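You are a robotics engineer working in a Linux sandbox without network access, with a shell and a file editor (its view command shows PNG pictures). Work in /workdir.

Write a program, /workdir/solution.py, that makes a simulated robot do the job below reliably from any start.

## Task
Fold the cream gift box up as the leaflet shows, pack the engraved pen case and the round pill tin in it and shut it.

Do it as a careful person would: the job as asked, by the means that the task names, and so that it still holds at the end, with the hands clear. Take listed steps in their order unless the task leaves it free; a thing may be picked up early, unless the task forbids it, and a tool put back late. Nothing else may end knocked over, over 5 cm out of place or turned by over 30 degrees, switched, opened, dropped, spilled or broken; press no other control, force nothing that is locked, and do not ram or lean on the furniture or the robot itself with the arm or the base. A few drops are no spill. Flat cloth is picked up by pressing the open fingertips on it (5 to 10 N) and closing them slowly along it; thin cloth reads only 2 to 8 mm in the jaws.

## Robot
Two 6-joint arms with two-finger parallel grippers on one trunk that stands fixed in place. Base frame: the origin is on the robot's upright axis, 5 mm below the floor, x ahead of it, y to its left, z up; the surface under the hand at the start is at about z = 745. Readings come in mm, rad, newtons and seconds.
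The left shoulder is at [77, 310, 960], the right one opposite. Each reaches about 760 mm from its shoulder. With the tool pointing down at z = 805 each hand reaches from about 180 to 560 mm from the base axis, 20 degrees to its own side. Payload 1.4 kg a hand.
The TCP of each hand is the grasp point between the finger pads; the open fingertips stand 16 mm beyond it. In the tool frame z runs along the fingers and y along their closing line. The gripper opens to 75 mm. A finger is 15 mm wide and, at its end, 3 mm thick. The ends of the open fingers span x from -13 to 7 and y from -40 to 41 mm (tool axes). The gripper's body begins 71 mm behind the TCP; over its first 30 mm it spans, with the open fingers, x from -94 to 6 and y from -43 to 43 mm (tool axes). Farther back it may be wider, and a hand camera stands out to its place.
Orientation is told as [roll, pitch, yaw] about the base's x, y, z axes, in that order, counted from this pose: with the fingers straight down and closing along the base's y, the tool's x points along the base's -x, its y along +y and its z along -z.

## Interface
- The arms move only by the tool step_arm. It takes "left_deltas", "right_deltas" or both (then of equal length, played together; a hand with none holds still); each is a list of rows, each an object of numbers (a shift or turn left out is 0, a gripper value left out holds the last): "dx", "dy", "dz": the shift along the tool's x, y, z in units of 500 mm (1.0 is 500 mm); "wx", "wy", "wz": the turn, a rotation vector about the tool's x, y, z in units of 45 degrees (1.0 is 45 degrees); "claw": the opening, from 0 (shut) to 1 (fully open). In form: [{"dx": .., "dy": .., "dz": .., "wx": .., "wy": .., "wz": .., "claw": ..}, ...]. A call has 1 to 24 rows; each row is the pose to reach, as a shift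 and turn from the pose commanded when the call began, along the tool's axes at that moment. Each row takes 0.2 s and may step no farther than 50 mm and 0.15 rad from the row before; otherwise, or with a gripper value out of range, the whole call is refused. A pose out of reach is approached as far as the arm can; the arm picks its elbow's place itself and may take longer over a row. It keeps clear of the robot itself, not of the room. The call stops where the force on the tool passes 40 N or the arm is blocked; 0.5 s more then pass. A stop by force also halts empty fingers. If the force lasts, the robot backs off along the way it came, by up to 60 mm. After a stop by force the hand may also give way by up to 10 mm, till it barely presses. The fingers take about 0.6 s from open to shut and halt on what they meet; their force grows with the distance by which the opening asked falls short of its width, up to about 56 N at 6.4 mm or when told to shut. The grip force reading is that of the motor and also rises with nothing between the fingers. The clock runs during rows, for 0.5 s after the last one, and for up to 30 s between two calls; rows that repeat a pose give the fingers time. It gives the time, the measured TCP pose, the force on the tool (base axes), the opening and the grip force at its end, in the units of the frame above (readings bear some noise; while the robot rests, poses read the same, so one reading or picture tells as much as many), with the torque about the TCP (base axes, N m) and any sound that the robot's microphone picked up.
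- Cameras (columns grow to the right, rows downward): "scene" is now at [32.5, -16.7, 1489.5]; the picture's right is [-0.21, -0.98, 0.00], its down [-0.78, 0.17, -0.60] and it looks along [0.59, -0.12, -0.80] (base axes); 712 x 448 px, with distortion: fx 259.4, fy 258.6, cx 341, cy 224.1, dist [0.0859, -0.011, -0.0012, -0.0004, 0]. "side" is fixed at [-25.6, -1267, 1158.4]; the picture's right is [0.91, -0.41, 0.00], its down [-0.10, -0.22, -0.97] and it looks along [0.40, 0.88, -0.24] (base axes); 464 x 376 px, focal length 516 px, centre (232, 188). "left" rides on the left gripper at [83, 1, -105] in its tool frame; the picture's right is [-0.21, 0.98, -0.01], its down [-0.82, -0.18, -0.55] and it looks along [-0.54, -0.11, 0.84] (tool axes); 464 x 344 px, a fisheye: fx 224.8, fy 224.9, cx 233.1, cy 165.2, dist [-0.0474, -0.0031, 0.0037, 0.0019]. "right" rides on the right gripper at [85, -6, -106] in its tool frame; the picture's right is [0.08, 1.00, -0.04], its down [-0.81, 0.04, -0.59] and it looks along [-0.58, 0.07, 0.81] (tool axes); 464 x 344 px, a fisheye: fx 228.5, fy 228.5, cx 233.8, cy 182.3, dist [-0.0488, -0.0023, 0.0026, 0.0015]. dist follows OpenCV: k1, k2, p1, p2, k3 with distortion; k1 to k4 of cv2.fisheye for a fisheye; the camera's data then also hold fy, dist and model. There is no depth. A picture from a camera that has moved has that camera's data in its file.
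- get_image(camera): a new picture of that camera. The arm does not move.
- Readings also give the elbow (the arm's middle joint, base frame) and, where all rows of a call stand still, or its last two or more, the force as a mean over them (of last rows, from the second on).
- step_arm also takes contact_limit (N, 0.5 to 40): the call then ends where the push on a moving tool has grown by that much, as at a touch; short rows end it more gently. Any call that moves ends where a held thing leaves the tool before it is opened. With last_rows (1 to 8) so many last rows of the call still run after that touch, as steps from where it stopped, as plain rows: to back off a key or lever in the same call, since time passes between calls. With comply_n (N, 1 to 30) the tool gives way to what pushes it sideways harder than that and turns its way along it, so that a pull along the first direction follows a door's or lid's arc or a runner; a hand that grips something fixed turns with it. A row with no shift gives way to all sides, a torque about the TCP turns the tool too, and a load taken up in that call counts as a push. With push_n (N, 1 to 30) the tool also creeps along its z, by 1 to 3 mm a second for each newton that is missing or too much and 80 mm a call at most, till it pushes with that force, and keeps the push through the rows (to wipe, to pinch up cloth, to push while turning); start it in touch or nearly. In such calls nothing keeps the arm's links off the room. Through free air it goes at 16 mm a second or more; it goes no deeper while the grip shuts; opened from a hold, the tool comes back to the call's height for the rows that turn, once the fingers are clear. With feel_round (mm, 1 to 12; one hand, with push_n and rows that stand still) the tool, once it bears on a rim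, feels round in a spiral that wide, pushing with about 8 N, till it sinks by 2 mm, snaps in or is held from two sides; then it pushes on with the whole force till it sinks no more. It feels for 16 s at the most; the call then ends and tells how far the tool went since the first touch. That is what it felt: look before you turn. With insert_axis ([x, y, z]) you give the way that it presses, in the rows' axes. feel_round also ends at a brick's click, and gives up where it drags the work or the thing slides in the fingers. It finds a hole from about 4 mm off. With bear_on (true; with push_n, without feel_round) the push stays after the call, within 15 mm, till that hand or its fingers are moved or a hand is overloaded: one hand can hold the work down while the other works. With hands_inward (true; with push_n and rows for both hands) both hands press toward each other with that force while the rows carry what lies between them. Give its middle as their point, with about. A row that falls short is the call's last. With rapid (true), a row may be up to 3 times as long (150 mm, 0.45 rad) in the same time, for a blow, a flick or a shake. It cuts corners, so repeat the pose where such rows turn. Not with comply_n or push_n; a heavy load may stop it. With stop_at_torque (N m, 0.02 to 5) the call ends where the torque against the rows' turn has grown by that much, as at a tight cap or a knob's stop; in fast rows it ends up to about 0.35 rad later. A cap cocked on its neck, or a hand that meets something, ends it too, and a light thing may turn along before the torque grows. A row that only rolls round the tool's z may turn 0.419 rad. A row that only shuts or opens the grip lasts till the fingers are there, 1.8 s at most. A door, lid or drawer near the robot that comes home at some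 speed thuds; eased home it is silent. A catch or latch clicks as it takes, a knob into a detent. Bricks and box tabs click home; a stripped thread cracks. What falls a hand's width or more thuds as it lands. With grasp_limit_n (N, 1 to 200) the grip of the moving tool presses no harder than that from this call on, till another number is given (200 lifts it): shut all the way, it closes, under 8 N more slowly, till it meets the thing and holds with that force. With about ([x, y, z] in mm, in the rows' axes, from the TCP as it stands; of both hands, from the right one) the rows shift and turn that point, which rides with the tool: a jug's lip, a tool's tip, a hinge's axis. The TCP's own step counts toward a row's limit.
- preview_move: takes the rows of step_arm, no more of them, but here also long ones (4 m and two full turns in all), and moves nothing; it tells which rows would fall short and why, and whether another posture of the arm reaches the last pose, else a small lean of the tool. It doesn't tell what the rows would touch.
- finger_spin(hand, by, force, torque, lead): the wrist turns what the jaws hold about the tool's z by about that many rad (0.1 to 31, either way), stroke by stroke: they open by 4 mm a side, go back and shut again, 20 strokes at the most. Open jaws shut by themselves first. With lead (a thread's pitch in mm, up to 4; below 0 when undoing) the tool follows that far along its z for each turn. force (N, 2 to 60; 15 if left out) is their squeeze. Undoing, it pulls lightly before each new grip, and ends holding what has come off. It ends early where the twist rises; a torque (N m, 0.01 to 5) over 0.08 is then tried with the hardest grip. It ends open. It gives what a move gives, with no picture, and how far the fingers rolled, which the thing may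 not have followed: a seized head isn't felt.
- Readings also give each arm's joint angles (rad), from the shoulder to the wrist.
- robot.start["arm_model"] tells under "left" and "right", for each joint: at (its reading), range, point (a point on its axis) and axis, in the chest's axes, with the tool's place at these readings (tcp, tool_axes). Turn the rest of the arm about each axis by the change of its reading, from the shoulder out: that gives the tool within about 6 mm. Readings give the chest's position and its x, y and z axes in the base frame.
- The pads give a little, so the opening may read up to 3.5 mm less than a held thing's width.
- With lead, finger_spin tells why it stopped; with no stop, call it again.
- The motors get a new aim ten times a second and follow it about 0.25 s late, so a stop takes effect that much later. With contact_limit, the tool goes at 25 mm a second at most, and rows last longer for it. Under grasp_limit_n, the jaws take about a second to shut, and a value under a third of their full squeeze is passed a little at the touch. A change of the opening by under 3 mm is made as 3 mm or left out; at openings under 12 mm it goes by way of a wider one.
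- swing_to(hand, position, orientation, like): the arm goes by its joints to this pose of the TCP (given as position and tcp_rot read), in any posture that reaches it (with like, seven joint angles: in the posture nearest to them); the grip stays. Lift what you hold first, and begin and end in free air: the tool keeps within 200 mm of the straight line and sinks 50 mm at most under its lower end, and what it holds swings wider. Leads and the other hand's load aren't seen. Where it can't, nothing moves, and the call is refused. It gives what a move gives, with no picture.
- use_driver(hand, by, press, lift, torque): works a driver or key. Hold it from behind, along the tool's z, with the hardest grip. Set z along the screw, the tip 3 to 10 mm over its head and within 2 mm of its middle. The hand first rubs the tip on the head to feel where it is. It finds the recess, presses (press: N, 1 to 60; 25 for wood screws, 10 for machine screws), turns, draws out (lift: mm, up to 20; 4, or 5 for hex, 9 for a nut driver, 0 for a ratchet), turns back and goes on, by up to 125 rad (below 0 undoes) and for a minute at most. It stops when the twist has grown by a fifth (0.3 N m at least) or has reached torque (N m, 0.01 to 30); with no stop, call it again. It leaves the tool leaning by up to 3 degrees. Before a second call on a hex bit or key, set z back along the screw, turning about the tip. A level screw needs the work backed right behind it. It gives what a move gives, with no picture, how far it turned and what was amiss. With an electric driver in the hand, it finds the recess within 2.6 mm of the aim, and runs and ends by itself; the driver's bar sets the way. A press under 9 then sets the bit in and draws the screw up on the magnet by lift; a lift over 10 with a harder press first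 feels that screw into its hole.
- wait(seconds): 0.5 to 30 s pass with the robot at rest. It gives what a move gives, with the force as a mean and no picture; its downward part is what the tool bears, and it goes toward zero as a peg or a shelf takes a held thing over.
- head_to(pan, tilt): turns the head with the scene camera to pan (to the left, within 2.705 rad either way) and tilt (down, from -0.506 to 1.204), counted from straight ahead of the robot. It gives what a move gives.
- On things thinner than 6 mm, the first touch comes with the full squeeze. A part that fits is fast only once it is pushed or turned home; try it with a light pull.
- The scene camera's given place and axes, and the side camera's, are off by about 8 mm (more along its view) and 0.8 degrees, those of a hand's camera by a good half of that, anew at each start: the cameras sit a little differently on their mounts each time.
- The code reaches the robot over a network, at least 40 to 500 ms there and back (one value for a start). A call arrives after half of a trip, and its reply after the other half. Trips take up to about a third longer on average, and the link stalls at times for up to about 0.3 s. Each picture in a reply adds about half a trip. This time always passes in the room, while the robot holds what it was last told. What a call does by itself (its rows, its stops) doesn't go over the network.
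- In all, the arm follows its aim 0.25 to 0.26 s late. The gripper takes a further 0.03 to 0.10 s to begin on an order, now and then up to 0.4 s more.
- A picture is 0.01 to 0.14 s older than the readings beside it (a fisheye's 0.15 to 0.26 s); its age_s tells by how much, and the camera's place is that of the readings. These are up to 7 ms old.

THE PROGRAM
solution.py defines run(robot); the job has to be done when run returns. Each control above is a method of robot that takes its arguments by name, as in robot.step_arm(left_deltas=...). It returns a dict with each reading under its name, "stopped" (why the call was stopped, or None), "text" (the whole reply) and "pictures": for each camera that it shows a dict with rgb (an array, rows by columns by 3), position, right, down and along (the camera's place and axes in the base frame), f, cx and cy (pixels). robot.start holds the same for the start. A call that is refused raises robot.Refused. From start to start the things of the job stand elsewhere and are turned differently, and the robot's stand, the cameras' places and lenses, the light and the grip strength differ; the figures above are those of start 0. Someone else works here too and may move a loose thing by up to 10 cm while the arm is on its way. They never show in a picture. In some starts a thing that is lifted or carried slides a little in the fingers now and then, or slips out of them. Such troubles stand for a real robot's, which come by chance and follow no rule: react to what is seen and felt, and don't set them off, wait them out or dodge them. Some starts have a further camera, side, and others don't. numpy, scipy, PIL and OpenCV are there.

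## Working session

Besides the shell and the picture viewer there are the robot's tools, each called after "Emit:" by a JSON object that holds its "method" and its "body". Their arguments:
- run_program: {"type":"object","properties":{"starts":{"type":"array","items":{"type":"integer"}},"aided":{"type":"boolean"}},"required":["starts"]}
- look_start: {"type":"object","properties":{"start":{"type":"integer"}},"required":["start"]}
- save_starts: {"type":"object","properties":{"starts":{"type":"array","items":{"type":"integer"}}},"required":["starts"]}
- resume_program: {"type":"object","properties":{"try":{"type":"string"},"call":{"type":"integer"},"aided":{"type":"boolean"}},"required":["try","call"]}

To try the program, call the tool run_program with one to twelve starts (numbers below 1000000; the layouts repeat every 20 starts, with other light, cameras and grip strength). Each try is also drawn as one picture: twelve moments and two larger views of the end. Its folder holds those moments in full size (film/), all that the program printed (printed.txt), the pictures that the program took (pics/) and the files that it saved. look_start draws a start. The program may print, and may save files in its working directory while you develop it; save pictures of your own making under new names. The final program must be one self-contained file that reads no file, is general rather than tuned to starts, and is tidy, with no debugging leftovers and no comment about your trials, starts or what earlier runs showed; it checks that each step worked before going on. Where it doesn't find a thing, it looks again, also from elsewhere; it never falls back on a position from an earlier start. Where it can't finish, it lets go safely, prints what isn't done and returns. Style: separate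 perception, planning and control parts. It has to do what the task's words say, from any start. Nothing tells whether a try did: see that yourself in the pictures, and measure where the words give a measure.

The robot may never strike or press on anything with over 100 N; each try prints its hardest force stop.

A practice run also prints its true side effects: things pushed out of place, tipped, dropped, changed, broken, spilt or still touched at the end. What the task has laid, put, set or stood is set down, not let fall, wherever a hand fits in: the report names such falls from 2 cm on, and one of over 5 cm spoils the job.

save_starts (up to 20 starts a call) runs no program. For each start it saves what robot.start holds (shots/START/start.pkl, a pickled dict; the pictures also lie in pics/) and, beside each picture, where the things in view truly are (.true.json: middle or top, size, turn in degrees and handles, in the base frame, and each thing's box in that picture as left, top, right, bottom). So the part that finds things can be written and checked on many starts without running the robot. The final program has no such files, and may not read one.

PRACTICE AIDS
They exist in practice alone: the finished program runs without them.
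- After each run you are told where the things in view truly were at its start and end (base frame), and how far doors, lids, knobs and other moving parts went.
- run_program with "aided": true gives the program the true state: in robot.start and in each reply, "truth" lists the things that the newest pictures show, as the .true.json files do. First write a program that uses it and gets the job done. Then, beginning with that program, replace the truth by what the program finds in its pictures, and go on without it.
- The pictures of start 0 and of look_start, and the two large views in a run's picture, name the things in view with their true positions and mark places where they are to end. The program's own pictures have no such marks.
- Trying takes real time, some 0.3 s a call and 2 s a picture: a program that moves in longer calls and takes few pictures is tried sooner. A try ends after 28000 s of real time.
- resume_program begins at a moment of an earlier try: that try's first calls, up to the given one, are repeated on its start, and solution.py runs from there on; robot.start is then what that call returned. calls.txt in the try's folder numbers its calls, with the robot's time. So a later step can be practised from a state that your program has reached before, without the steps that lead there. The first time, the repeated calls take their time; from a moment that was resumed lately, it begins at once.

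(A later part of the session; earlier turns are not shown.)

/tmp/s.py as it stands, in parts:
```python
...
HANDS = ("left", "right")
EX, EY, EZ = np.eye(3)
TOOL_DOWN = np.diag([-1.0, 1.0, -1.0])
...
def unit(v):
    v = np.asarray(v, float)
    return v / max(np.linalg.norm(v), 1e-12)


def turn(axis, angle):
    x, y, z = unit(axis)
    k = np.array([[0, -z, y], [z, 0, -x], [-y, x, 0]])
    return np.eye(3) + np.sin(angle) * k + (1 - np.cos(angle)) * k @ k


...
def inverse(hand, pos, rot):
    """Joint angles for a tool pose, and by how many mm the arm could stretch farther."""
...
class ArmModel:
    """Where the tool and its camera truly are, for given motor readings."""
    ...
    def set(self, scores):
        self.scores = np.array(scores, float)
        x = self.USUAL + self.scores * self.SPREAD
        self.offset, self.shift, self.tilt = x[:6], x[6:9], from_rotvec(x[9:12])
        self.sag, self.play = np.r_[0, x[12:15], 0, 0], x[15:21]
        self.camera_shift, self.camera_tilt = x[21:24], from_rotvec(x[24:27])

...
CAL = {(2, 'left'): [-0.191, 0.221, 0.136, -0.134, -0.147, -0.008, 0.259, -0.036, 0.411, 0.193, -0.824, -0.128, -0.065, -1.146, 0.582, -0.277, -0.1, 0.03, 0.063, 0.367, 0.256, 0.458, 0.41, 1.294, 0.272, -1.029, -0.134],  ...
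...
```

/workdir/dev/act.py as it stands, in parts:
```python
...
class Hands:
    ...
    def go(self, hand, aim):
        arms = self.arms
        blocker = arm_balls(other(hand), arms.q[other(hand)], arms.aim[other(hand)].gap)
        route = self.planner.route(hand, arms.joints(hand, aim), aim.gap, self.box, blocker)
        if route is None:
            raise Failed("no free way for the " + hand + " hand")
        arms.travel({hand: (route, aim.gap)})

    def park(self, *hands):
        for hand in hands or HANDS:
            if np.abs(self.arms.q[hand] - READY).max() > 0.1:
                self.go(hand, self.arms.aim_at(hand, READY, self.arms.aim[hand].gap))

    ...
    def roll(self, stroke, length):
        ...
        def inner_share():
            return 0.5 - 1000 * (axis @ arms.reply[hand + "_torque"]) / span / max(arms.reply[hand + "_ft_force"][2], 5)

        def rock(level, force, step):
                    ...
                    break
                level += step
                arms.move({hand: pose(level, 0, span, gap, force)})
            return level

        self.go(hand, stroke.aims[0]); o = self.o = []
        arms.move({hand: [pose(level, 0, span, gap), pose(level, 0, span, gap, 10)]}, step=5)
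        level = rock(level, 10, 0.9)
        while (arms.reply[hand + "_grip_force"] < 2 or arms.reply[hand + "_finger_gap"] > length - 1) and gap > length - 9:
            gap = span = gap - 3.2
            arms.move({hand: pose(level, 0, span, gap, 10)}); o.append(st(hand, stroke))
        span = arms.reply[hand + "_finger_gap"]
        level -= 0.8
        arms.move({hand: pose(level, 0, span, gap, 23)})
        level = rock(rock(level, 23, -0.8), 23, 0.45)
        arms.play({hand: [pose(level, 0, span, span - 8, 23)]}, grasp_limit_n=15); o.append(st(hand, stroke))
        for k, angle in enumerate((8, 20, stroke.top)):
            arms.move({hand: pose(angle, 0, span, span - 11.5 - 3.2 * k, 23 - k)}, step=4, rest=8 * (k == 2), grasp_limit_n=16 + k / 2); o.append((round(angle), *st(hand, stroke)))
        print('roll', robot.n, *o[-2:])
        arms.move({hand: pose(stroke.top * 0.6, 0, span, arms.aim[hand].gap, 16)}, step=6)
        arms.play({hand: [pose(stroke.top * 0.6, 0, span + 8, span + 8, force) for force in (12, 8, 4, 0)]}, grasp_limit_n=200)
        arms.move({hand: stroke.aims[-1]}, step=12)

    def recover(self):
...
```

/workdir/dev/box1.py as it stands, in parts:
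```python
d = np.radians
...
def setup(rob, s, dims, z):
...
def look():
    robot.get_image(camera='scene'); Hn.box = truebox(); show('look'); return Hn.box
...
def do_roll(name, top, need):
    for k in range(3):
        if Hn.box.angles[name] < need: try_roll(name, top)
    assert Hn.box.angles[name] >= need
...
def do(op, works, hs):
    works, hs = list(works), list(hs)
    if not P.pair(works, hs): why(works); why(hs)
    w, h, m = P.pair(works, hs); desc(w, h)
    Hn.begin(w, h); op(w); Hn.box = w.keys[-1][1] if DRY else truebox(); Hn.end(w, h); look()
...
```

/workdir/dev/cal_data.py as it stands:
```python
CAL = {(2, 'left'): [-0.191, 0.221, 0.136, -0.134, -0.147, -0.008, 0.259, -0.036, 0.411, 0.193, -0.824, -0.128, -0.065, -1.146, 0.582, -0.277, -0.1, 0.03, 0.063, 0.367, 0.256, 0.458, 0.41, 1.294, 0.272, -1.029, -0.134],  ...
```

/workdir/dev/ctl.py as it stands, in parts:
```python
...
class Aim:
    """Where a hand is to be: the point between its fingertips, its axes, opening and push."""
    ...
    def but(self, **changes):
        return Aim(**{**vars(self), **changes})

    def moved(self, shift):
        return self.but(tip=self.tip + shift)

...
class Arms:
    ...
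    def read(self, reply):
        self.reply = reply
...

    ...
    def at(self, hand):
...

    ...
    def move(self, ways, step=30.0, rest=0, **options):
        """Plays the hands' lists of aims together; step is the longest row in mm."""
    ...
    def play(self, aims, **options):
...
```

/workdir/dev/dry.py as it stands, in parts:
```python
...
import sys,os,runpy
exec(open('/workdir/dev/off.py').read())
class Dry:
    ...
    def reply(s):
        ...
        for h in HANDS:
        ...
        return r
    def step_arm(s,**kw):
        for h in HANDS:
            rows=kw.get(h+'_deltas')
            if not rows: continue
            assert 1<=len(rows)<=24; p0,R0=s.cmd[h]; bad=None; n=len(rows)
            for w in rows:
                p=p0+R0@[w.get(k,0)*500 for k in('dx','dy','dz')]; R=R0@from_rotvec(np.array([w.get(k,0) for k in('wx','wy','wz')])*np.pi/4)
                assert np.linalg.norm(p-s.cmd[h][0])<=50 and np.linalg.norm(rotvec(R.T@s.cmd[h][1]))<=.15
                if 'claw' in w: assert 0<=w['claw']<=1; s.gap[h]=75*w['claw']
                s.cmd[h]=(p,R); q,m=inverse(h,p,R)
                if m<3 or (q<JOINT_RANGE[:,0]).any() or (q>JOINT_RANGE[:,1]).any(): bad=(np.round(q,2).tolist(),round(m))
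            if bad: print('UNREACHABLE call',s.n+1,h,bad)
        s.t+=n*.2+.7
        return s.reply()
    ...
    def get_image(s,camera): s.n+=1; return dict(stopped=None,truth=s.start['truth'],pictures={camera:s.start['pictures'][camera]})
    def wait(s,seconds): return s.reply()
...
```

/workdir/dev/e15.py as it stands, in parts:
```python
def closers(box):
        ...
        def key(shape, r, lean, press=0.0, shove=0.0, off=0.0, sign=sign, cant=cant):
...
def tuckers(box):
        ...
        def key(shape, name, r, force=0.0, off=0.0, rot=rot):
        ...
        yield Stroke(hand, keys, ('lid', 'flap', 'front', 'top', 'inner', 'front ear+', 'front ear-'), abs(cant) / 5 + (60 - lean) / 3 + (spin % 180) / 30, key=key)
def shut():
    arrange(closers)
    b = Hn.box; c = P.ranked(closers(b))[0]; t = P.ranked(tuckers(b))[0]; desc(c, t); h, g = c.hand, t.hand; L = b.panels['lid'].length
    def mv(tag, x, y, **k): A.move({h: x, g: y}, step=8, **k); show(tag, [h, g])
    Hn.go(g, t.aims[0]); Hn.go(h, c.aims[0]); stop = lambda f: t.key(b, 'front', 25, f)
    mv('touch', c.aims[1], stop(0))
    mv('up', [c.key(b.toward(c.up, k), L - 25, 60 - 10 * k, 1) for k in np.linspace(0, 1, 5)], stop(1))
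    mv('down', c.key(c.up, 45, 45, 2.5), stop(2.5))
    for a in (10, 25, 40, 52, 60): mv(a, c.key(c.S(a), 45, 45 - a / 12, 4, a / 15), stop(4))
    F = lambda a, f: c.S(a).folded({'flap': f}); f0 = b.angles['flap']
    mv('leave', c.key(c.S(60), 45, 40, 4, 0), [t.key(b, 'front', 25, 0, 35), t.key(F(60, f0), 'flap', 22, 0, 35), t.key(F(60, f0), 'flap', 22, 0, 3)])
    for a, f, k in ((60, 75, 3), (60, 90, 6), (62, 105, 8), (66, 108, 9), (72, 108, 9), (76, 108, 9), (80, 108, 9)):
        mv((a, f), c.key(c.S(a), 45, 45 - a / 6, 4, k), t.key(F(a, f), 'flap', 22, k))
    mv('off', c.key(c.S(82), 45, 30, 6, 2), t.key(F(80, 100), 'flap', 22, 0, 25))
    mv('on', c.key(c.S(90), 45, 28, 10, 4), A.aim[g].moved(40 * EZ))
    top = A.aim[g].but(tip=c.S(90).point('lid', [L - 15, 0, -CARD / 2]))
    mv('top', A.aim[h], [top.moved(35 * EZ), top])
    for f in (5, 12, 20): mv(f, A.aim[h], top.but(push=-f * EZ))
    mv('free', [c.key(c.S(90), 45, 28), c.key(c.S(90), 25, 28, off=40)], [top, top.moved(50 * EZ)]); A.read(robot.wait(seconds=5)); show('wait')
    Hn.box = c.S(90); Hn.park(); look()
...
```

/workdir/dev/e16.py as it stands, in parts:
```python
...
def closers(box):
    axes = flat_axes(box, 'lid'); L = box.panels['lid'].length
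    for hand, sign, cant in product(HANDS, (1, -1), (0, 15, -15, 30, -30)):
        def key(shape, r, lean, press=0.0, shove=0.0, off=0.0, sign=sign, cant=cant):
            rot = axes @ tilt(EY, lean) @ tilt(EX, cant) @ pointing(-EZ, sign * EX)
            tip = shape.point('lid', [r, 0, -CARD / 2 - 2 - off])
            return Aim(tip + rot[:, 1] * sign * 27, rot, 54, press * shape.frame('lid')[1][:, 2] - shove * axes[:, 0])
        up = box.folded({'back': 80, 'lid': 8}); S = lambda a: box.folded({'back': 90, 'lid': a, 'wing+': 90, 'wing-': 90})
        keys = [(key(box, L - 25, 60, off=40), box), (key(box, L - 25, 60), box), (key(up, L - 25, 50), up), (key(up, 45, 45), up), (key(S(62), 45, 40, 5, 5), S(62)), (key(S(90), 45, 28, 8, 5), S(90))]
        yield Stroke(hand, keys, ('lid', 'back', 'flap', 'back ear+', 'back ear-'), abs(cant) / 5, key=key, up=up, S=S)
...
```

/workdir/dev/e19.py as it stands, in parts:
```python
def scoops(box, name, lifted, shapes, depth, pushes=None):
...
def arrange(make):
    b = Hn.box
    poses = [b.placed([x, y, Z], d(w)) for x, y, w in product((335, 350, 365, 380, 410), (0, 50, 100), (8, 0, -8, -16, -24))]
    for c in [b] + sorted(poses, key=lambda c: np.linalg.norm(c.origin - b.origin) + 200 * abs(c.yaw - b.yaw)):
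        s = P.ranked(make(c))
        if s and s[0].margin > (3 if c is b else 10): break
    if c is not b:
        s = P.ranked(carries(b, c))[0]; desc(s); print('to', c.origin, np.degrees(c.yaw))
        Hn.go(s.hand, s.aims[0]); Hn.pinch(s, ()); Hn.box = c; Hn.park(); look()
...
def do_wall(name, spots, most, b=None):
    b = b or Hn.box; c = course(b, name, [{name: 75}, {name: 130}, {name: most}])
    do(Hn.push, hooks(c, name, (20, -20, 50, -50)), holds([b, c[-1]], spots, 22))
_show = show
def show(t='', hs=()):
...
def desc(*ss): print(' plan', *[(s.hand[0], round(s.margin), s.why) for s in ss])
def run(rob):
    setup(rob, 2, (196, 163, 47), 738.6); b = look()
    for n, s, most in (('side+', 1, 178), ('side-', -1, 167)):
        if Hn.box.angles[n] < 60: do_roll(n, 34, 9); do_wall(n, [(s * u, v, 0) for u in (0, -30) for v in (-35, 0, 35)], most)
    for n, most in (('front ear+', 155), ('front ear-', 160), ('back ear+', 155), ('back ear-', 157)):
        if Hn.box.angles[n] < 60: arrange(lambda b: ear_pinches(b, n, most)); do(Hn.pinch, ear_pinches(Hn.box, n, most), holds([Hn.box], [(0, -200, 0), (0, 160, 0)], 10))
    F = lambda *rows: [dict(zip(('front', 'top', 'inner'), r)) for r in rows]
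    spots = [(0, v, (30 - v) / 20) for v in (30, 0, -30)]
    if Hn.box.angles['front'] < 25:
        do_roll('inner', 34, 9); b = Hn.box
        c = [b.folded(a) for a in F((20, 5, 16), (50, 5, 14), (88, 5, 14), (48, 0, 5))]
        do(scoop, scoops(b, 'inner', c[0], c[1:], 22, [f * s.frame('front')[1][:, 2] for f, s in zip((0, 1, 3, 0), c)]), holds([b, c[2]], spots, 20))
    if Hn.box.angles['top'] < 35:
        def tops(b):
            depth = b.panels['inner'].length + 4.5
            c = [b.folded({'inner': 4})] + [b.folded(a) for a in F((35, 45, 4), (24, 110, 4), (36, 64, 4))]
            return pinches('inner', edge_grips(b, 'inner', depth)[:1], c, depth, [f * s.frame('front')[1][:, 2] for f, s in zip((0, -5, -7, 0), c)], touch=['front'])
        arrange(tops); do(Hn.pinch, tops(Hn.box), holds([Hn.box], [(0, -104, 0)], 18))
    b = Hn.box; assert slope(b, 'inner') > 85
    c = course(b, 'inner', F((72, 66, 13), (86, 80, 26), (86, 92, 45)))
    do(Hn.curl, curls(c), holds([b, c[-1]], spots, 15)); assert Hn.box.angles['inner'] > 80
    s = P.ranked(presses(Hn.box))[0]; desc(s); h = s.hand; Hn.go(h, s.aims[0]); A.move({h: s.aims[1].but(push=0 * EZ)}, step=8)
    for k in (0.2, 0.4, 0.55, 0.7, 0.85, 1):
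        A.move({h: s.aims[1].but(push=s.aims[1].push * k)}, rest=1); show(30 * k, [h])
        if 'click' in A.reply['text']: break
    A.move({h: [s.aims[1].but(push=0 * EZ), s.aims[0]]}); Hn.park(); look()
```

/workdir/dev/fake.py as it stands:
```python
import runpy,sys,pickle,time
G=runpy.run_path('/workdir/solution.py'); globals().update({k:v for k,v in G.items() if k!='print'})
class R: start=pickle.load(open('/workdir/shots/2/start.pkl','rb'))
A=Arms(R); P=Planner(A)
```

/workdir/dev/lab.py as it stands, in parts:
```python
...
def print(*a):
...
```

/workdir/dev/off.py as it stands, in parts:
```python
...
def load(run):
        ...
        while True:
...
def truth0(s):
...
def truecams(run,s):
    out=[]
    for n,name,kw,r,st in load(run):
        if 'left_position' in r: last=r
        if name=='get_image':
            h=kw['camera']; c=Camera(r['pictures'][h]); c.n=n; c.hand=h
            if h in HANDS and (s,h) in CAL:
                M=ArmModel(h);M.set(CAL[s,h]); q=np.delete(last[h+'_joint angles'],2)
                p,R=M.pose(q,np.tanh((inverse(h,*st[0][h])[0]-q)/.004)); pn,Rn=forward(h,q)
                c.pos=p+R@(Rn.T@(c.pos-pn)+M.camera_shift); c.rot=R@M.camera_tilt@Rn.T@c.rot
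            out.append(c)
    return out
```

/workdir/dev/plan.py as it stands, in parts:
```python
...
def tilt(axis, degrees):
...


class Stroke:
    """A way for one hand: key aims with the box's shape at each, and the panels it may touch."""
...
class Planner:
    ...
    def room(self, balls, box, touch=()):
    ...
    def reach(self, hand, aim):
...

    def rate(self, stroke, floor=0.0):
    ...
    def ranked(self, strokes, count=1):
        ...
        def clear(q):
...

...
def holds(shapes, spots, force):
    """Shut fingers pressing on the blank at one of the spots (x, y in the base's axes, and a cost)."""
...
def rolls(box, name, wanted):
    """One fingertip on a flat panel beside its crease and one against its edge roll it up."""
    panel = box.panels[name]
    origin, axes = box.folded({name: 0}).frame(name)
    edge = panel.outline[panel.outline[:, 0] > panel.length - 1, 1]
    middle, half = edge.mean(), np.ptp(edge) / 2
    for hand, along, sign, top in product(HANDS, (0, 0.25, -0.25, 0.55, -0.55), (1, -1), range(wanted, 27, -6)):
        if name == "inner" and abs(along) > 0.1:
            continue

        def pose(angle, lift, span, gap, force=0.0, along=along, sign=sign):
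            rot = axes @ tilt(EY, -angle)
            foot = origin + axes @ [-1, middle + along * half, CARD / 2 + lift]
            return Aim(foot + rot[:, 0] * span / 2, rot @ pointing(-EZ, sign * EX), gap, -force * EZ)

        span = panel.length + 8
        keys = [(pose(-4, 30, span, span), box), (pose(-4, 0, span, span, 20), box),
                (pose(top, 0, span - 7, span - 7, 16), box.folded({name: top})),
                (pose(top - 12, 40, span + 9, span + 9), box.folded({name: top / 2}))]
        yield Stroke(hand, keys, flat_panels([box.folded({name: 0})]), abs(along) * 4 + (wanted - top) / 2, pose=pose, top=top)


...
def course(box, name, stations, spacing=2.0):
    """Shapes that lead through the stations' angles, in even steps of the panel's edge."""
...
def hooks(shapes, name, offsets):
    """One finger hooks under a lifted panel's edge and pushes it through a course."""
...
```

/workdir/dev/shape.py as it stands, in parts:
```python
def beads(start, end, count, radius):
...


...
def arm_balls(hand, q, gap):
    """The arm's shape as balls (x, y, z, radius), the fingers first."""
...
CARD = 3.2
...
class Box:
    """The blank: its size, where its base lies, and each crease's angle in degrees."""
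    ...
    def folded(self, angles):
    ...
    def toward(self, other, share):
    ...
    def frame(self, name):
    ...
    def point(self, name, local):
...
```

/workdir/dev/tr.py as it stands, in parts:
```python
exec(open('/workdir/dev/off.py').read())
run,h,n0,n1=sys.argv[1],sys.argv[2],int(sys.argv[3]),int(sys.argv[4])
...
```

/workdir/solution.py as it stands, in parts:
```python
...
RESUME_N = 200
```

Emit:
{"method": "resume_program", "body": {"try": "050_start2", "call": 200, "aided": true}}

```text
start 2: the program crashed; ended at 980 s after 140 calls; force stops 1, the hardest at 40 N; side effects: gift box front is still touched; gift box inner is still touched; picture: runs/051_start2/film.png
truly, at the start (base frame, mm): cream gift box middle [381.0, 112.0, 740.0], turned -168.0 degrees; engraved pen case middle [459.0, -290.0, 749.0], turned 173.0 degrees; cream gift box inside top [381.0, 110.0, 742.0], turned -168.0 degrees; round pill tin middle [393.0, 386.0, 748.0], turned 4.0 degrees; cream gift box wall top middle [354.0, 241.0, 740.0], turned to -0.0 degrees (shut 90.0, open 0.0); cream gift box front wall middle [360.0, 215.0, 740.0], turned to -0.0 degrees (shut 90.0, open 0.0); cream gift box inner wall middle [349.0, 267.0, 740.0], turned to 0.0 degrees (shut 90.0, open 0.0); cream gift box left front ear middle [478.0, 242.0, 740.0], turned to -0.0 degrees (shut 90.0, open 0.0); cream gift box right front ear middle [240.0, 193.0, 740.0], turned to -0.0 degrees (shut 90.0, open 0.0); cream gift box left side middle [500.0, 136.0, 740.0], turned to 0.0 degrees (shut 90.0, open 0.0); cream gift box right side middle [262.0, 88.0, 740.0], turned to 0.0 degrees (shut 90.0, open 0.0); cream gift box back wall middle [402.0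, 9.0, 740.0], turned to -0.0 degrees (shut 90.0, open 0.0); cream gift box left back ear middle [521.0, 34.0, 740.0], turned to 0.0 degrees (shut 90.0, open 0.0); cream gift box right back ear middle [283.0, -15.0, 740.0], turned to 0.0 degrees (shut 90.0, open 0.0); cream gift box lid flap middle [441.0, -182.0, 740.0], turned to 0.0 degrees (shut 90.0, open 0.0); cream gift box lid middle [422.0, -89.0, 740.0], turned to 0.0 degrees (shut 90.0, open 0.0)
truly, at the end (base frame, mm): cream gift box middle [368.0, 52.0, 740.0], turned -172.0 degrees; engraved pen case middle [460.0, -292.0, 749.0], turned 174.0 degrees; cream gift box inside top [368.0, 51.0, 742.0], turned -172.0 degrees; round pill tin middle [393.0, 386.0, 748.0], turned 4.0 degrees; cream gift box front wall middle [357.0, 133.0, 764.0], turned to 89.5 degrees (shut 90.0, open 0.0); cream gift box inner wall middle [358.0, 126.0, 765.0], turned to 98.0 degrees (shut 90.0, open 0.0); cream gift box wall top middle [357.0, 130.0, 787.0], turned to 81.0 degrees (shut 90.0, open 0.0); cream gift box right front ear middle [289.0, 121.0, 764.0], turned to 89.6 degrees (shut 90.0, open 0.0); cream gift box back wall middle [382.0, -52.0, 740.0], turned to 0.0 degrees (shut 90.0, open 0.0); cream gift box left front ear middle [426.0, 139.0, 764.0], turned to 89.6 degrees (shut 90.0, open 0.0); cream gift box right back ear middle [306.0, -35.0, 764.0], turned to 90.3 degrees (shut 90.0, open 0.0); cream gift box left back ear middle [450.0, -16.0, 764.0], turned to 88.9 degrees (shut 90.0, open 0.0); cream gift box right side middle [270.0, 39.0, 764.0], turned to 88.7 degrees (shut 90.0, open 0.0); cream gift box left side middle [466.0, 65.0, 764.0], turned to 88.7 degrees (shut 90.0, open 0.0);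 cream gift box lid middle [395.0, -151.0, 740.0], turned to 0.0 degrees (shut 90.0, open 0.0); cream gift box right lid wing middle [285.0, -169.0, 740.0], turned to 0.0 degrees (shut 90.0, open 0.0)
truly, parts that move: cream gift box wall top turns from 90 (shut) to 0 (open) degrees: -0 at the start, -1.5 to 98.1 on the way, 81 at the end; cream gift box front wall turns from 90 (shut) to 0 (open) degrees: -0 at the start, -1.3 to 90.9 on the way, 89.5 at the end; cream gift box inner wall turns from 90 (shut) to 0 (open) degrees: 0 at the start, 0 to 98 on the way, 98 at the end; cream gift box left front ear turns from 90 (shut) to 0 (open) degrees: -0 at the start, -8.7 to 154.5 on the way, 89.6 at the end; cream gift box right front ear turns from 90 (shut) to 0 (open) degrees: -0 at the start, -9.7 to 160.2 on the way, 89.6 at the end; cream gift box left side turns from 90 (shut) to 0 (open) degrees: 0 at the start, 0 to 138.6 on the way, 88.7 at the end; cream gift box right side turns from 90 (shut) to 0 (open) degrees: 0 at the start, 0 to 139.1 on the way, 88.7 at the end; cream gift box back wall turns from 90 (shut) to 0 (open) degrees: -0 at the start, -0.3 to 0.3 on the way, 0 at the end
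Traceback (most recent call last):
  File "solution.py", line 967, in run
    do(Hn.curl, curls(c), holds([b, c[-1]], spots, 15)); assert Hn.box.angles['inner'] > 80
    ~~^^^^^^^^^^^^^^^^^^^^^^^^^^^^^^^^^^^^^^^^^^^^^^^^^
  File "solution.py", line 891, in do
    Hn.begin(w, h); op(w); Hn.box = w.keys[-1][1] if DRY else truebox(); Hn.end(w, h); look()
                    ~~^^^
  File "solution.py", line 811, in curl
    arms.move({hand: work.key(shape, 0, gap).but(push=-max(force, 12) * EZ)}); show('sq', [hand])
    ~~~~~~~~~^^^^^^^^^^^^^^^^^^^^^^^^^^^^^^^^^^^^^^^^^^^^^^^^^^^^^^^^^^^^^^^^
  File "solution.py", line 390, in move
    self.play({h: a + a[-1:] * rest for h, a in aims.items()}, **options)
    ~~~~~~~~~^^^^^^^^^^^^^^^^^^^^^^^^^^^^^^^^^^^^^^^^^^^^^^^^^^^^^^^^^^^^
  File "solution.py", line 413, in play
    raise Stopped(self.reply["stopped"] or [l for l in self.reply["text"].split('\n') if 'out of reach' in l])
<run_path>.Stopped: stopped in row 1 (left hand): the held thing left the tool; the commanded pose is now the measured one
```

```bash
cd /workdir; bash dev/out | cut -c1-900 | grep -v plan
```

```text
== 051_start2
look #201 fe+=89 fe-=92 side+=82 side-=83 box=(378,67,740,6,0)
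to [365 50 738.6] 8.0
look #211 box=(366,50,740,8,0)
turn #221 side+=87 be+=154 | r e[-3.1 3.1 -2 ] f[-0.9 -0.8 2.7] g2.0/59
look #227 side+=82 be+=89
turn #237 side-=86 be-=157 | r e[-0.3 3.3 -1.5] f[-0.8 -1 0.8] g2.0/59
look #243 side-=83 be-=90
roll 258 (20, 40.8, 16, 'inner=18', 'top=5') (28, 39.8, 11, 'inner=25')
look #263 inner=8 top=-1
roll 278 (20, 41.5, 12, 'inner=26', 'top=4') (28, 41.1, 11, 'inner=32', 'top=6')
look #283 inner=13 top=0 box=(365,48,740,8,0)
look #304 inner=10 front=46 box=(366,50,740,8,0)
look #320 top=46 front=40
follow 119:inner=14 front=56 d3 f1; 133:inner=16 top=54 front=65 d2 f1; 147:top=59 front=72 d3 f2; 162:inner=19 top=67 front=78 d2 f2; 177:inner=23 fe+=99 front=85 fe-=96 side+=84 d1 f2; 190:top=72 fe+=104 front=90 fe-=102 side+=87 side-=87 d1 f2; 200:inner=28 top=79 fe+=102 side+=90 side-=90 d2 f3; 219:top=96 fe+=93 fe-=93 d2 f3; 221:top=98 d2 f3;
sq #335 inner=46 box=(367,52,740,8,0) | l e[-1.4 2.3 -9.7] f[-2.8 2 -3 ] g28.6/2
sq #336 inner=58 fe+=91 fe-=91 | l e[-2.5 2.6 -11.6] f[-4 2.9 1 ] g23.8/2
sq #337 | l e[-2.4 1.2 -8.6] f[-2.6 2 -3.1] g22.8/13
sq #338 inner=68 top=91 | l e[-2.8 1 -6.7] f[-1.3 1.2 -6.3] g21.1/30
sq #339 inner=83 top=82 | l e[-2.3 1.1 -5.4] f[-0.3 1.1 -8.6] g17.7/32
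```

```bash
cd /workdir; python3 - <<'E'
exec(open('dev/off.py').read())
T=truth0(2); print(T['engraved pen case'],T['round pill tin'],sep='\n')
L=load('051'); print([l for l in L[-1][3]['text'].split('\n') if 'heard' in l], L[-1][0])
s=open('dev/e19.py').read(); s=s[:s.index('def run(rob)')]
s=s.replace("(0, 50, 100), (8","(50, 100, 140), (8").replace("c = course(b, name, [{name: 75}, {name: 130}, {name: most}])\n    do(Hn.push, hooks(c, name, (20, -20, 50, -50)), holds([b, c[-1]], spots, 22))",
 "c = course(b, name, [{name: 75}, {name: 130}, {name: most}])\n    do(Hn.push, hooks(c, name, (0, 20, -20)), lifted(holds([b, c[-1]], spots, 22)))")
c=open('dev/e15.py').read(); c=c[:c.index('def shut')]
open('dev/e20.py','w').write(s+c+'''
def lifted(strokes):
    for s in strokes:
        s.aims[0] = s.aims[0].moved(90 * EZ); s.keys[0] = (s.aims[0], Hn.box); yield s
class Thing:
    def __init__(self, centre, yaw, size):
        self.centre, self.yaw, self.size = np.array(centre, float), yaw, np.array(size, float)
        self.rot = turn(EZ, yaw); reach = self.rot[:, 0] * (size[0] - size[1]) / 2
        self.balls = beads(self.centre - reach, self.centre + reach, 7, size[1] / 2 + 2)
def things():
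    for k, n, size in (('case', 'engraved pen case', (140, 34, 20)), ('tin', 'round pill tin', (54, 54, 19))):
        P.things[k] = Thing(robot.T[n]['centre'], d(robot.T[n]['yaw']), size).balls; TH[k] = Thing(robot.T[n]['centre'], d(robot.T[n]['yaw']), size)
TH = {}
def packs(box, name, v):
    t = TH[name]
    for hand, spin, flip, lean in product(HANDS, (0, 180) if name == 'case' else range(0, 360, 30), (0, 180), (0, 15, -15, 30, -30)):
        local = tilt(EY, lean) @ TOOL_DOWN
        a = Aim([*t.centre[:2], Z + 4], t.rot @ tilt(EZ, spin) @ local, min(t.size[1] + 30, 75)); b = Aim(box.point('base', [0, v, 6]), box.rot @ tilt(EZ, flip) @ local, t.size[1] + 10)
        yield Stroke(hand, [(x, box) for x in (a.moved(70 * EZ), a, a.moved(150 * EZ), b.moved(150 * EZ), b)], ('base', name), abs(lean) / 5)
def pack(name, v):
    s = P.ranked(packs(Hn.box, name, v))[0]; desc(s); h = s.hand; a = s.aims
    Hn.go(h, a[0]); A.move({h: a[1]}, step=10); A.move({h: a[1].but(gap=0)}, rest=4, grasp_limit_n=25); show('grip', [h])
    A.move({h: [x.but(gap=0) for x in a[2:4]]}, step=20); show('over', [h]); A.move({h: a[4].but(gap=0)}, step=10, rest=2); show('down', [h])
    A.move({h: [a[4]] * 3 + [a[3]]}, step=12, grasp_limit_n=200); Hn.park(); look(); things()
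def shut():
    arrange(closers)
    b = Hn.box; c = P.ranked(closers(b))[0]; t = P.ranked(tuckers(b))[0]; desc(c, t); h, g = c.hand, t.hand; L = b.panels['lid'].length
    def mv(tag, x, y, **k): A.move({h: x, g: y}, step=8, **k); show(tag, [h])
    Hn.go(g, t.aims[0]); Hn.go(h, c.aims[0]); stop = lambda f: t.key(b, 'front', 30, f)
    mv('touch', c.aims[1], stop(0))
    mv('up', [c.key(b.toward(c.up, k), L - 25, 60 - 10 * k, 1) for k in np.linspace(0, 1, 5)], stop(1))
    mv('down', c.key(c.up, 45, 45, 2.5), stop(2.5))
    for a in (10, 30, 50, 62, 70, 76, 82, 90): mv(a, c.key(c.S(a), 45, 45 - a / 6, 4, a / 30), stop(3.5))
    robot.get_image(camera='scene'); robot.get_image(camera=g)
    mv('on', c.key(c.S(90), 45, 28, 6, 1), [t.aims[0], t.aims[0].moved(80 * EZ)])
    top = A.aim[g].but(tip=c.S(90).point('lid', [L - 15, 0, -CARD / 2]))
    mv('top', A.aim[h], [top.moved(55 * EZ), top])
    for f in (5, 12): mv(f, A.aim[h], top.but(push=-f * EZ))
    mv('free', [c.key(c.S(90), 45, 28), c.key(c.S(90), 25, 28, off=40)], [top, top.moved(50 * EZ)]); A.read(robot.wait(seconds=5)); show('wait')
    Hn.box = c.S(90); Hn.park(); look()
def run(rob):
    setup(rob, 2, (196, 163, 47), 738.6); things()
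    if RESUME_N == 340:
        A.move({'left': [A.at('left').but(gap=30)] * 3}); A.move({'right': A.aim['right'].but(push=0 * EZ)}); Hn.recover(); Hn.park(); look()
    b = Hn.box
    if b.angles['back'] < 3:
        for n in ('wing+', 'wing-', 'flap'):
            if Hn.box.angles[n] < 10: arrange(lambda b: rolls(b, n, 34)); do_roll(n, 34, 10)
        b = Hn.box; up = b.folded({'back': 38 - b.angles['flap']}); c = [b.folded({'back': a}) for a in (45, 86, 45, 20)]
        do(scoop, scoops(b, 'flap', up, c, 22, [0 * EZ] + [f * s.frame('lid')[1][:, 0] for f, s in zip((1, 2, 0, 0), c)]), holds([b, c[1]], [(0, v, (v + 50) / 20) for v in (-50, -20, 10)], 18))
    for n, most in (('wing+', 172), ('wing-', 172), ('flap', 182)):
        if Hn.box.angles[n] < 60: do_wall(n, [(u, v, 0) for u in (0, 30, -30) for v in (-170, -205)], most, Hn.box.folded({'back': 0, 'lid': 0}))
        if DRY: Hn.box = Hn.box.folded({'back': 20, n: 95})
    for n, v in (('case', -40), ('tin', 25)):
        if np.linalg.norm(TH[n].centre - Hn.box.origin) > 80: pack(n, v)
    P.things.clear(); shut()
''')
E
bash dev/mk e20 051 340; python3 dev/dry.py 2 2>&1 | tail -3; grep -E 'plan|why|^to ' /tmp/dry/out.txt | cut -c1-200
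```

```text
{'name': 'engraved pen case', 'centre': [459.0, -290.0, 749.0], 'size': [140.0, 34.0, 20.0], 'yaw': 173.0, 'tilt': 0, 'foot_top_z': [739.0, 759.0], 'box': [252, 166, 305, 186]}
{'name': 'round pill tin', 'centre': [393.0, 386.0, 748.0], 'size': [52.0, 52.0, 19.0], 'yaw': 4.0, 'tilt': 0, 'foot_top_z': [739.0, 757.0], 'box': [71, 313, 114, 348]}
['heard: click, click'] 340
    b = Hn.box; c = P.ranked(closers(b))[0]; t = P.ranked(tuckers(b))[0]; desc(c, t); h, g = c.hand, t.hand; L = b.panels['lid'].length
                    ~~~~~~~~~~~~~~~~~~~~^^^
IndexError: list index out of range
 plan ('r', 25, 'reach')
 plan ('r', 25, 'reach')
 plan ('l', 25, 'reach')
to [365.   50.  738.6] 0.0
 plan ('r', 19, 'sent case')
 plan ('r', 7, 'deck') ('l', 19, 'side+')
 plan ('r', 22, 'sent case') ('l', 11, 'base')
 plan ('r', 5, 'deck') ('l', 21, 'back ear+')
 plan ('r', 17, 'sent deck') ('l', 25, 'reach')
 plan ('r', 23, 'back ear+')
 plan ('l', 18, 'top')
 plan ('l', 25, 'reach')
to [410.  140.  738.6] -24.000000000000004
```

```bash
cd /workdir; cat > /tmp/t.py <<'E'
exec(open('/workdir/dev/fake.py').read())
for o,y in (((365,50),0),((400,100),0)):
  b=Box((196,163,47),(*o,738.6),d(y),{'back':20,'flap':95,'wing+':95,'wing-':95,'front':90,'top':90,'inner':90,**{k+s:90 for k in('side','front ear','back ear') for s in '+-'}})
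  ok=sorted([s for s in closers(b) if P.rate(s,-150)],key=lambda s:-s.margin)
  for s in ok[:2]: print(s.hand,round(s.margin),s.why,[round(P.reach(s.hand,a)[2]) for a in s.aims],[(round(P.room(arm_balls(s.hand,P.reach(s.hand,a)[0],a.gap),bb,s.touch)),P.why) for a,bb in s.keys])
E
python3 /tmp/t.py
```

```text
right -15 table [101, 98, 135, 153, 173, 217] [(-15, 'table'), (42, 'table'), (49, 'wing+'), (44, 'wing+'), (48, 'base'), (37, 'base')]
right -16 table [88, 88, 154, 141, 161, 185] [(-16, 'table'), (40, 'table'), (68, 'wing+'), (49, 'lid'), (47, 'base'), (36, 'base')]
right -14 table [93, 92, 141, 158, 176, 136] [(-14, 'table'), (43, 'table'), (49, 'wing+'), (43, 'wing+'), (49, 'base'), (38, 'base')]
right -15 table [94, 97, 177, 185, 214, 221] [(-15, 'table'), (41, 'table'), (68, 'wing+'), (49, 'lid'), (48, 'base'), (37, 'base')]
```

```bash
cd /workdir; python3 - <<'E'
s=open('dev/e20.py').read()
s=s.replace("Aim(tip + rot[:, 1] * sign * 27, rot, 54,","Aim(tip, rot, 0,").replace("key(box, L - 25, 60, off=40)","key(box, L + 35, 70, off=10)").replace("key(box, L - 25, 60), box","key(box, L - 25, 70, off=6), box").replace("60 - 10 * k","70 - 20 * k")
open('dev/e20.py','w').write(s)
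E
bash dev/mk e20 051 340; python3 dev/dry.py 2 2>&1 | tail -3; grep -E 'plan|why|^to ' /tmp/dry/out.txt | tail -2| cut -c1-200
```

```text
dry ok 235 calls 533 s
 plan ('l', 18, 'top')
 plan ('r', 25, 'reach') ('l', 25, 'reach')
```

Emit:
{"method": "resume_program", "body": {"try": "051_start2", "call": 340, "aided": true}}

```text
start 2: the program crashed; ended at 1171 s after 77 calls; force stops 0; side effects: none; picture: runs/052_start2/film.png
truly, at the start (base frame, mm): cream gift box middle [381.0, 112.0, 740.0], turned -168.0 degrees; engraved pen case middle [459.0, -290.0, 749.0], turned 173.0 degrees; cream gift box inside top [381.0, 110.0, 742.0], turned -168.0 degrees; round pill tin middle [393.0, 386.0, 748.0], turned 4.0 degrees; cream gift box wall top middle [354.0, 241.0, 740.0], turned to -0.0 degrees (shut 90.0, open 0.0); cream gift box front wall middle [360.0, 215.0, 740.0], turned to -0.0 degrees (shut 90.0, open 0.0); cream gift box inner wall middle [349.0, 267.0, 740.0], turned to 0.0 degrees (shut 90.0, open 0.0); cream gift box left front ear middle [478.0, 242.0, 740.0], turned to -0.0 degrees (shut 90.0, open 0.0); cream gift box right front ear middle [240.0, 193.0, 740.0], turned to -0.0 degrees (shut 90.0, open 0.0); cream gift box left side middle [500.0, 136.0, 740.0], turned to 0.0 degrees (shut 90.0, open 0.0); cream gift box right side middle [262.0, 88.0, 740.0], turned to 0.0 degrees (shut 90.0, open 0.0); cream gift box back wall middle [402.0, 9.0, 740.0], turned to -0.0 degrees (shut 90.0, open 0.0); cream gift box left back ear middle [521.0, 34.0, 740.0], turned to 0.0 degrees (shut 90.0, open 0.0); cream gift box right back ear middle [283.0, -15.0, 740.0], turned to 0.0 degrees (shut 90.0, open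 0.0); cream gift box lid flap middle [441.0, -182.0, 740.0], turned to 0.0 degrees (shut 90.0, open 0.0); cream gift box lid middle [422.0, -89.0, 740.0], turned to 0.0 degrees (shut 90.0, open 0.0)
truly, at the end (base frame, mm): cream gift box middle [366.0, 50.0, 740.0], turned -174.0 degrees; engraved pen case middle [460.0, -292.0, 749.0], turned 174.0 degrees; cream gift box inside top [366.0, 49.0, 742.0], turned -174.0 degrees; round pill tin middle [393.0, 386.0, 748.0], turned 4.0 degrees; cream gift box lid flap middle [394.0, -249.0, 740.0], turned to 0.1 degrees (shut 90.0, open 0.0); cream gift box wall top middle [358.0, 128.0, 787.0], turned to 81.4 degrees (shut 90.0, open 0.0)
truly, parts that move: cream gift box wall top turns from 90 (shut) to 0 (open) degrees: -0 at the start, -1.5 to 98.1 on the way, 81.4 at the end; cream gift box front wall turns from 90 (shut) to 0 (open) degrees: -0 at the start, -1.3 to 90.9 on the way, 89.4 at the end; cream gift box inner wall turns from 90 (shut) to 0 (open) degrees: 0 at the start, 0 to 98 on the way, 97.6 at the end; cream gift box left front ear turns from 90 (shut) to 0 (open) degrees: -0 at the start, -0 to 103.9 on the way, 89.6 at the end; cream gift box right front ear turns from 90 (shut) to 0 (open) degrees: -0 at the start, -0 to 101.7 on the way, 89.6 at the end; cream gift box left side turns from 90 (shut) to 0 (open) degrees: 0 at the start, 0 to 90.4 on the way, 88.8 at the end; cream gift box right side turns from 90 (shut) to 0 (open) degrees: 0 at the start, 0 to 90.4 on the way, 88.8 at the end; cream gift box back wall turns from 90 (shut) to 0 (open) degrees: -0 at the start, -0.2 to 0.3 on the way, -0 at the end
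Traceback (most recent call last):
  File "solution.py", line 1013, in run
    if Hn.box.angles[n] < 10: arrange(lambda b: rolls(b, n, 34)); do_roll(n, 34, 10)
                                                                  ~~~~~~~^^^^^^^^^^^
  File "solution.py", line 883, in do_roll
    assert Hn.box.angles[name] >= need
           ^^^^^^^^^^^^^^^^^^^^^^^^^^^
AssertionError
```

```bash
cd /workdir; bash dev/out | cut -c1-220 | grep -v plan
```

```text
== 052_start2
look #351 front=89 inner=98 top=81 fe-=90 fe+=90 be-=90 be+=89 side-=89 side+=89 box=(368,49,740,8,0)
roll 367 (20, 19, 0, 'wing+=0') (34, 15.3, 0)
look #373 
roll 389 (20, 20.4, 0, 'wing+=0') (34, 16.7, 0)
look #395 box=(366,50,740,6,0)
roll 411 (20, 21.4, 0, 'wing+=0') (34, 17.7, 0)
look #417 
```

```bash
cd /workdir; cat > dev/rl.py <<'E'
exec(open('/workdir/dev/off.py').read())
run,h,n0,n1=sys.argv[1],sys.argv[2],int(sys.argv[3]),int(sys.argv[4]); name=sys.argv[5]
M=ArmModel(h);M.set(CAL[2,h]); piv=None
for n,nm,kw,r,st in load(run):
    T={t['name'].replace('cream gift box','').strip():t for t in r.get('truth') or []}
    if name in T and n<=n1:
        t=T[name]
        if abs(t['now'])<1: piv=np.array(t['pivot']); out=np.cross(EZ,t['axis']); out=unit(out*np.sign(out@(t['centre']-piv)))
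    if n0<=n<=n1 and nm=='step_arm':
        q=np.delete(r[h+'_joint angles'],2); p,R=M.pose(q,np.tanh((inverse(h,*st[0][h])[0]-q)/.004)); g=r[h+'_finger_gap']
        s=np.sign(R[:,1]@out); f=lambda y:(round((p+R@[0,y,16]-piv)@out,1),round((p+R@[0,y,16])[2]-738.6,1))
        print(n,'in',*f(-s*g/2),'out',*f(s*g/2),'cant',round(np.degrees(R[2,0]),1),'gap',g,'grip',r[h+'_grip_force'],'fz',r[h+'_ft_force'][2],t['now'])
E
python3 dev/rl.py 052 right 353 366 'left lid wing'; python3 dev/rl.py 050 left 20 28 'left side';  python3 dev/rl.py 050 left 65 70 'left side'
```

```text
353 in 0.8 34.5 out 46.9 31.8 cant 0.2 gap 46.2 grip 0.1 fz 0.2 0.1
354 in -2.7 -0.4 out 43.4 -3.5 cant 0.2 gap 46.2 grip 0.1 fz 9.9 0.1
355 in -3.2 -0.2 out 42.9 -2.7 cant 0.3 gap 46.2 grip 0.1 fz 8.9 0.1
356 in -2.7 0.6 out 40.5 -1.7 cant 0.2 gap 43.2 grip 0.1 fz 8.5 0.1
357 in -2.3 -0.2 out 38.8 -2.3 cant 0.2 gap 41.1 grip 6.1 fz 8.1 0.3
358 in 0.9 -0.2 out 38.0 -1.7 cant -0.0 gap 37.1 grip 0.1 fz 6.9 0.7
359 in 2.9 0.1 out 37.2 -1.0 cant -0.2 gap 34.3 grip 2.1 fz 7.2 1.1
360 in 2.3 -3.0 out 36.5 -5.2 cant 0.0 gap 34.3 grip 2.8 fz 19.5 0.0
361 in 2.5 -3.1 out 36.7 -5.6 cant 0.0 gap 34.3 grip 2.6 fz 20.3 0.0
362 in 2.4 -2.8 out 37.0 -5.7 cant -0.2 gap 34.7 grip 3.2 fz 20.2 0.0
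363 in 2.1 -2.8 out 36.3 -5.6 cant -0.2 gap 34.3 grip 2.1 fz 19.5 0.3
364 in 2.7 -1.9 out 36.6 -4.6 cant -0.3 gap 34.0 grip 15.6 fz 19.1 0.3
365 in 0.6 -2.9 out 34.3 1.7 cant -0.7 gap 34.0 grip 15.1 fz 20.9 12.4
366 in 2.9 -1.9 out 20.8 4.5 cant -1.1 gap 19.0 grip 0.0 fz 20.6 0.0
20 in 0.2 0.5 out 46.3 -1.3 cant -0.4 gap 46.2 grip 3.7 fz 8.8 0.6
21 in 2.3 -0.1 out 44.8 -1.6 cant -0.3 gap 42.5 grip 1.5 fz 6.1 0.6
22 in 7.6 0.2 out 46.4 -0.8 cant -0.4 gap 38.8 grip 2.4 fz 6.5 -0.0
23 in 5.7 -2.5 out 44.5 -4.2 cant -0.2 gap 38.8 grip 2.2 fz 19.7 -0.0
24 in 5.5 -3.0 out 44.5 -5.4 cant -0.2 gap 39.1 grip 2.4 fz 19.5 -0.0
25 in 5.2 -2.1 out 44.3 -4.1 cant -0.5 gap 39.1 grip 2.2 fz 19.2 0.0
26 in 6.1 -2.1 out 44.9 -4.1 cant -0.5 gap 38.8 grip 15.2 fz 18.5 -0.0
27 in 6.2 -2.8 out 35.5 1.1 cant -1.1 gap 29.6 grip 0.0 fz 19.6 -0.0
28 in 6.1 -1.9 out 27.3 5.4 cant -1.2 gap 22.4 grip 0.2 fz 20.2 -0.0
65 in 0.0 -2.6 out 43.4 -5.0 cant 0.0 gap 43.5 grip 4.0 fz 21.0 0.1
66 in 0.4 -3.1 out 43.8 -6.1 cant -0.0 gap 43.5 grip 4.4 fz 20.3 -0.0
67 in 0.9 -2.3 out 44.3 -4.8 cant -0.4 gap 43.5 grip 4.7 fz 18.3 0.5
68 in 1.1 -2.2 out 44.2 -4.6 cant -0.4 gap 43.2 grip 16.2 fz 19.5 0.6
69 in -0.9 -3.3 out 42.0 1.8 cant -0.9 gap 43.2 grip 15.9 fz 20.0 10.9
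70 in -0.3 -1.9 out 40.5 12.5 cant -1.0 gap 43.2 grip 16.0 fz 21.6 23.0
```

```bash
cd /workdir; python3 - <<'E'
s=open('dev/act.py').read()
old=s[s.index("        while (arms.reply[hand + \"_grip_force\"] < 2"):s.index("        print('roll'")]
new='''        gap = span = length - 1.5
        arms.play({hand: [pose(level, 0, g, g, 10) for g in (length + 4.8, length + 1.6, gap, gap)]}); o.append(st(hand, stroke))
        level -= 0.8
        arms.move({hand: pose(level, 0, span, gap, 27)})
        level = rock(rock(level, 27, -0.8), 27, 0.45)
        arms.play({hand: [pose(level, 0, span, span - 8, 27)]}, grasp_limit_n=17); o.append(st(hand, stroke))
        for k, angle in enumerate((8, 20, stroke.top)):
            arms.move({hand: pose(angle, 0, span, span - 11.5 - 3.2 * k, 27 - k)}, step=4, rest=8 * (k == 2), grasp_limit_n=18 + k / 2); o.append((round(angle), *st(hand, stroke)))
'''
open('dev/act.py','w').write(s.replace(old,new).replace("*o[-2:]","*o[-4:]"))
s=open('dev/plan.py').read()
open('dev/plan.py','w').write(s.replace("foot = origin + axes @ [-1, middle","foot = origin + axes @ [-2, middle").replace("span, span, 20)","span, span, 24)").replace("span - 7, 16)","span - 7, 20)"))
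E
bash dev/mk e20 051 340; python3 dev/dry.py 2 2>&1 | tail -3
```

```text
dry ok 220 calls 521 s
```

Emit:
{"method": "resume_program", "body": {"try": "051_start2", "call": 340, "aided": true}}

```text
start 2: the program crashed; ended at 1392 s after 143 calls; force stops 0; side effects: none; picture: runs/053_start2/film.png
truly, at the start (base frame, mm): cream gift box middle [381.0, 112.0, 740.0], turned -168.0 degrees; engraved pen case middle [459.0, -290.0, 749.0], turned 173.0 degrees; cream gift box inside top [381.0, 110.0, 742.0], turned -168.0 degrees; round pill tin middle [393.0, 386.0, 748.0], turned 4.0 degrees; cream gift box wall top middle [354.0, 241.0, 740.0], turned to -0.0 degrees (shut 90.0, open 0.0); cream gift box front wall middle [360.0, 215.0, 740.0], turned to -0.0 degrees (shut 90.0, open 0.0); cream gift box inner wall middle [349.0, 267.0, 740.0], turned to 0.0 degrees (shut 90.0, open 0.0); cream gift box left front ear middle [478.0, 242.0, 740.0], turned to -0.0 degrees (shut 90.0, open 0.0); cream gift box right front ear middle [240.0, 193.0, 740.0], turned to -0.0 degrees (shut 90.0, open 0.0); cream gift box left side middle [500.0, 136.0, 740.0], turned to 0.0 degrees (shut 90.0, open 0.0); cream gift box right side middle [262.0, 88.0, 740.0], turned to 0.0 degrees (shut 90.0, open 0.0); cream gift box back wall middle [402.0, 9.0, 740.0], turned to -0.0 degrees (shut 90.0, open 0.0); cream gift box left back ear middle [521.0, 34.0, 740.0], turned to 0.0 degrees (shut 90.0, open 0.0); cream gift box right back ear middle [283.0, -15.0, 740.0], turned to 0.0 degrees (shut 90.0, open 0.0); cream gift box lid flap middle [441.0, -182.0, 740.0], turned to 0.0 degrees (shut 90.0, open 0.0); cream gift box lid middle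 [422.0, -89.0, 740.0], turned to 0.0 degrees (shut 90.0, open 0.0)
truly, at the end (base frame, mm): cream gift box middle [354.0, 53.0, 740.0], turned 178.0 degrees; engraved pen case middle [459.0, -293.0, 749.0], turned 175.0 degrees; cream gift box inside top [354.0, 52.0, 742.0], turned 178.0 degrees; round pill tin middle [393.0, 386.0, 748.0], turned 4.0 degrees; cream gift box lid flap middle [347.0, -231.0, 819.0], turned to 17.6 degrees (shut 90.0, open 0.0); cream gift box left lid wing middle [457.0, -146.0, 794.0], turned to 39.9 degrees (shut 90.0, open 0.0); cream gift box lid middle [349.0, -144.0, 782.0], turned to -0.3 degrees (shut 90.0, open 0.0); cream gift box wall top middle [357.0, 132.0, 787.0], turned to 81.5 degrees (shut 90.0, open 0.0)
truly, parts that move: cream gift box wall top turns from 90 (shut) to 0 (open) degrees: -0 at the start, -0 to 81.5 on the way, 81.5 at the end; cream gift box front wall turns from 90 (shut) to 0 (open) degrees: -0 at the start, -0 to 89.5 on the way, 89.4 at the end; cream gift box inner wall turns from 90 (shut) to 0 (open) degrees: 0 at the start, 0 to 98 on the way, 97.6 at the end; cream gift box left front ear turns from 90 (shut) to 0 (open) degrees: -0 at the start, -0 to -0 on the way, -0 at the end; cream gift box right front ear turns from 90 (shut) to 0 (open) degrees: -0 at the start, -0 to 89.6 on the way, 89.6 at the end; cream gift box left side turns from 90 (shut) to 0 (open) degrees: 0 at the start, 0 to 88.8 on the way, 88.8 at the end; cream gift box right side turns from 90 (shut) to 0 (open) degrees: 0 at the start, 0 to 88.8 on the way, 88.8 at the end; cream gift box back wall turns from 90 (shut) to 0 (open) degrees: -0 at the start, -0.1 to 77.3 on the way, 20.1 at the end
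Traceback (most recent call last):
  File "solution.py", line 1015, in run
    if Hn.box.angles[n] < 60: do_wall(n, [(u, v, 0) for u in (0, 30, -30) for v in (-170, -205)], most, Hn.box.folded({'back': 0, 'lid': 0}))
                              ~~~~~~~^^^^^^^^^^^^^^^^^^^^^^^^^^^^^^^^^^^^^^^^^^^^^^^^^^^^^^^^^^^^^^^^^^^^^^^^^^^^^^^^^^^^^^^^^^^^^^^^^^^^^^^^
  File "solution.py", line 940, in do_wall
    do(Hn.push, hooks(c, name, (0, 20, -20)), lifted(holds([b, c[-1]], spots, 22)))
    ~~^^^^^^^^^^^^^^^^^^^^^^^^^^^^^^^^^^^^^^^^^^^^^^^^^^^^^^^^^^^^^^^^^^^^^^^^^^^^^
  File "solution.py", line 888, in do
    w, h, m = P.pair(works, hs); desc(w, h)
    ^^^^^^^
TypeError: cannot unpack non-iterable NoneType object
```

```bash
cd /workdir; bash dev/out | cut -c1-220 | grep -v plan
```

```text
== 053_start2
look #351 front=89 inner=98 top=81 fe-=90 be-=90 be+=89 side-=89 side+=89 fe+=90 box=(368,49,740,8,0)
roll 363 (36.7, 15) (8, 36.4, 17, 'wing+=12') (20, 35.7, 16, 'wing+=24') (34, 35.4, 18, 'wing+=38')
look #369 wing+=16
roll 381 (36.4, 15) (8, 36, 16, 'wing-=13') (20, 22.8, 0, 'wing-=4') (34, 19.4, 0)
look #387 
roll 399 (37.1, 15) (8, 36.7, 18, 'wing-=15') (20, 35.7, 17, 'wing-=27') (34, 35.4, 16, 'wing-=42')
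look #405 wing-=19
to [365 50 738.6] 0.0
look #415 box=(364,50,740,0,0)
roll 426 (35.4, 17) (8, 34.7, 14, 'flap=12') (20, 34.7, 17, 'flap=24') (34, 34.7, 17, 'flap=38')
look #431 flap=17
look #455 back=20 lid=-2
over #476 
look #483 back=20 wing+=40 box=(354,53,740,-2,0)
why right -12 deck reach [107, 128, 113, 111, 120, 111, 83] room [(-10, 'deck'), (-12, 'deck'), (14, 'side-'), (0, 'side-'), (-2, 'side-'), (17, 'side-'), (34, 'deck')] [102 63 178 109 197 -40]
why right -12 deck reach [14, 11, 24, 35, 43, 34, 34] room [(-10, 'deck'), (-12, 'deck'), (17, 'deck'), (39, 'flap'), (17, 'flap'), (24, 'deck'), (30, 'deck')] [29 36 297 -55 115 192]
why right -13 deck reach [118, 140, 125, 122, 132, 122, 93] room [(-11, 'deck'), (-13, 'deck'), (11, 'back ear-'), (5, 'back ear-'), (-9, 'back ear-'), (14, 'back ear-'), (33, 'deck')] [99 58 188 103 198 -43]
why left 25 reach reach [79, 120, 120] room [(146, 'flap'), (49, 'back ear-'), (49, 'back ear-')] [90 69 117 91 129 -61]
why left 25 reach reach [54, 84, 84] room [(124, 'flap'), (43, 'side+'), (43, 'side+')] [82 83 101 95 127 87]
why left 25 reach reach [43, 79, 79] room [(123, 'flap'), (39, 'back ear-'), (39, 'back ear-')] [94 83 93 100 131 -57]
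```

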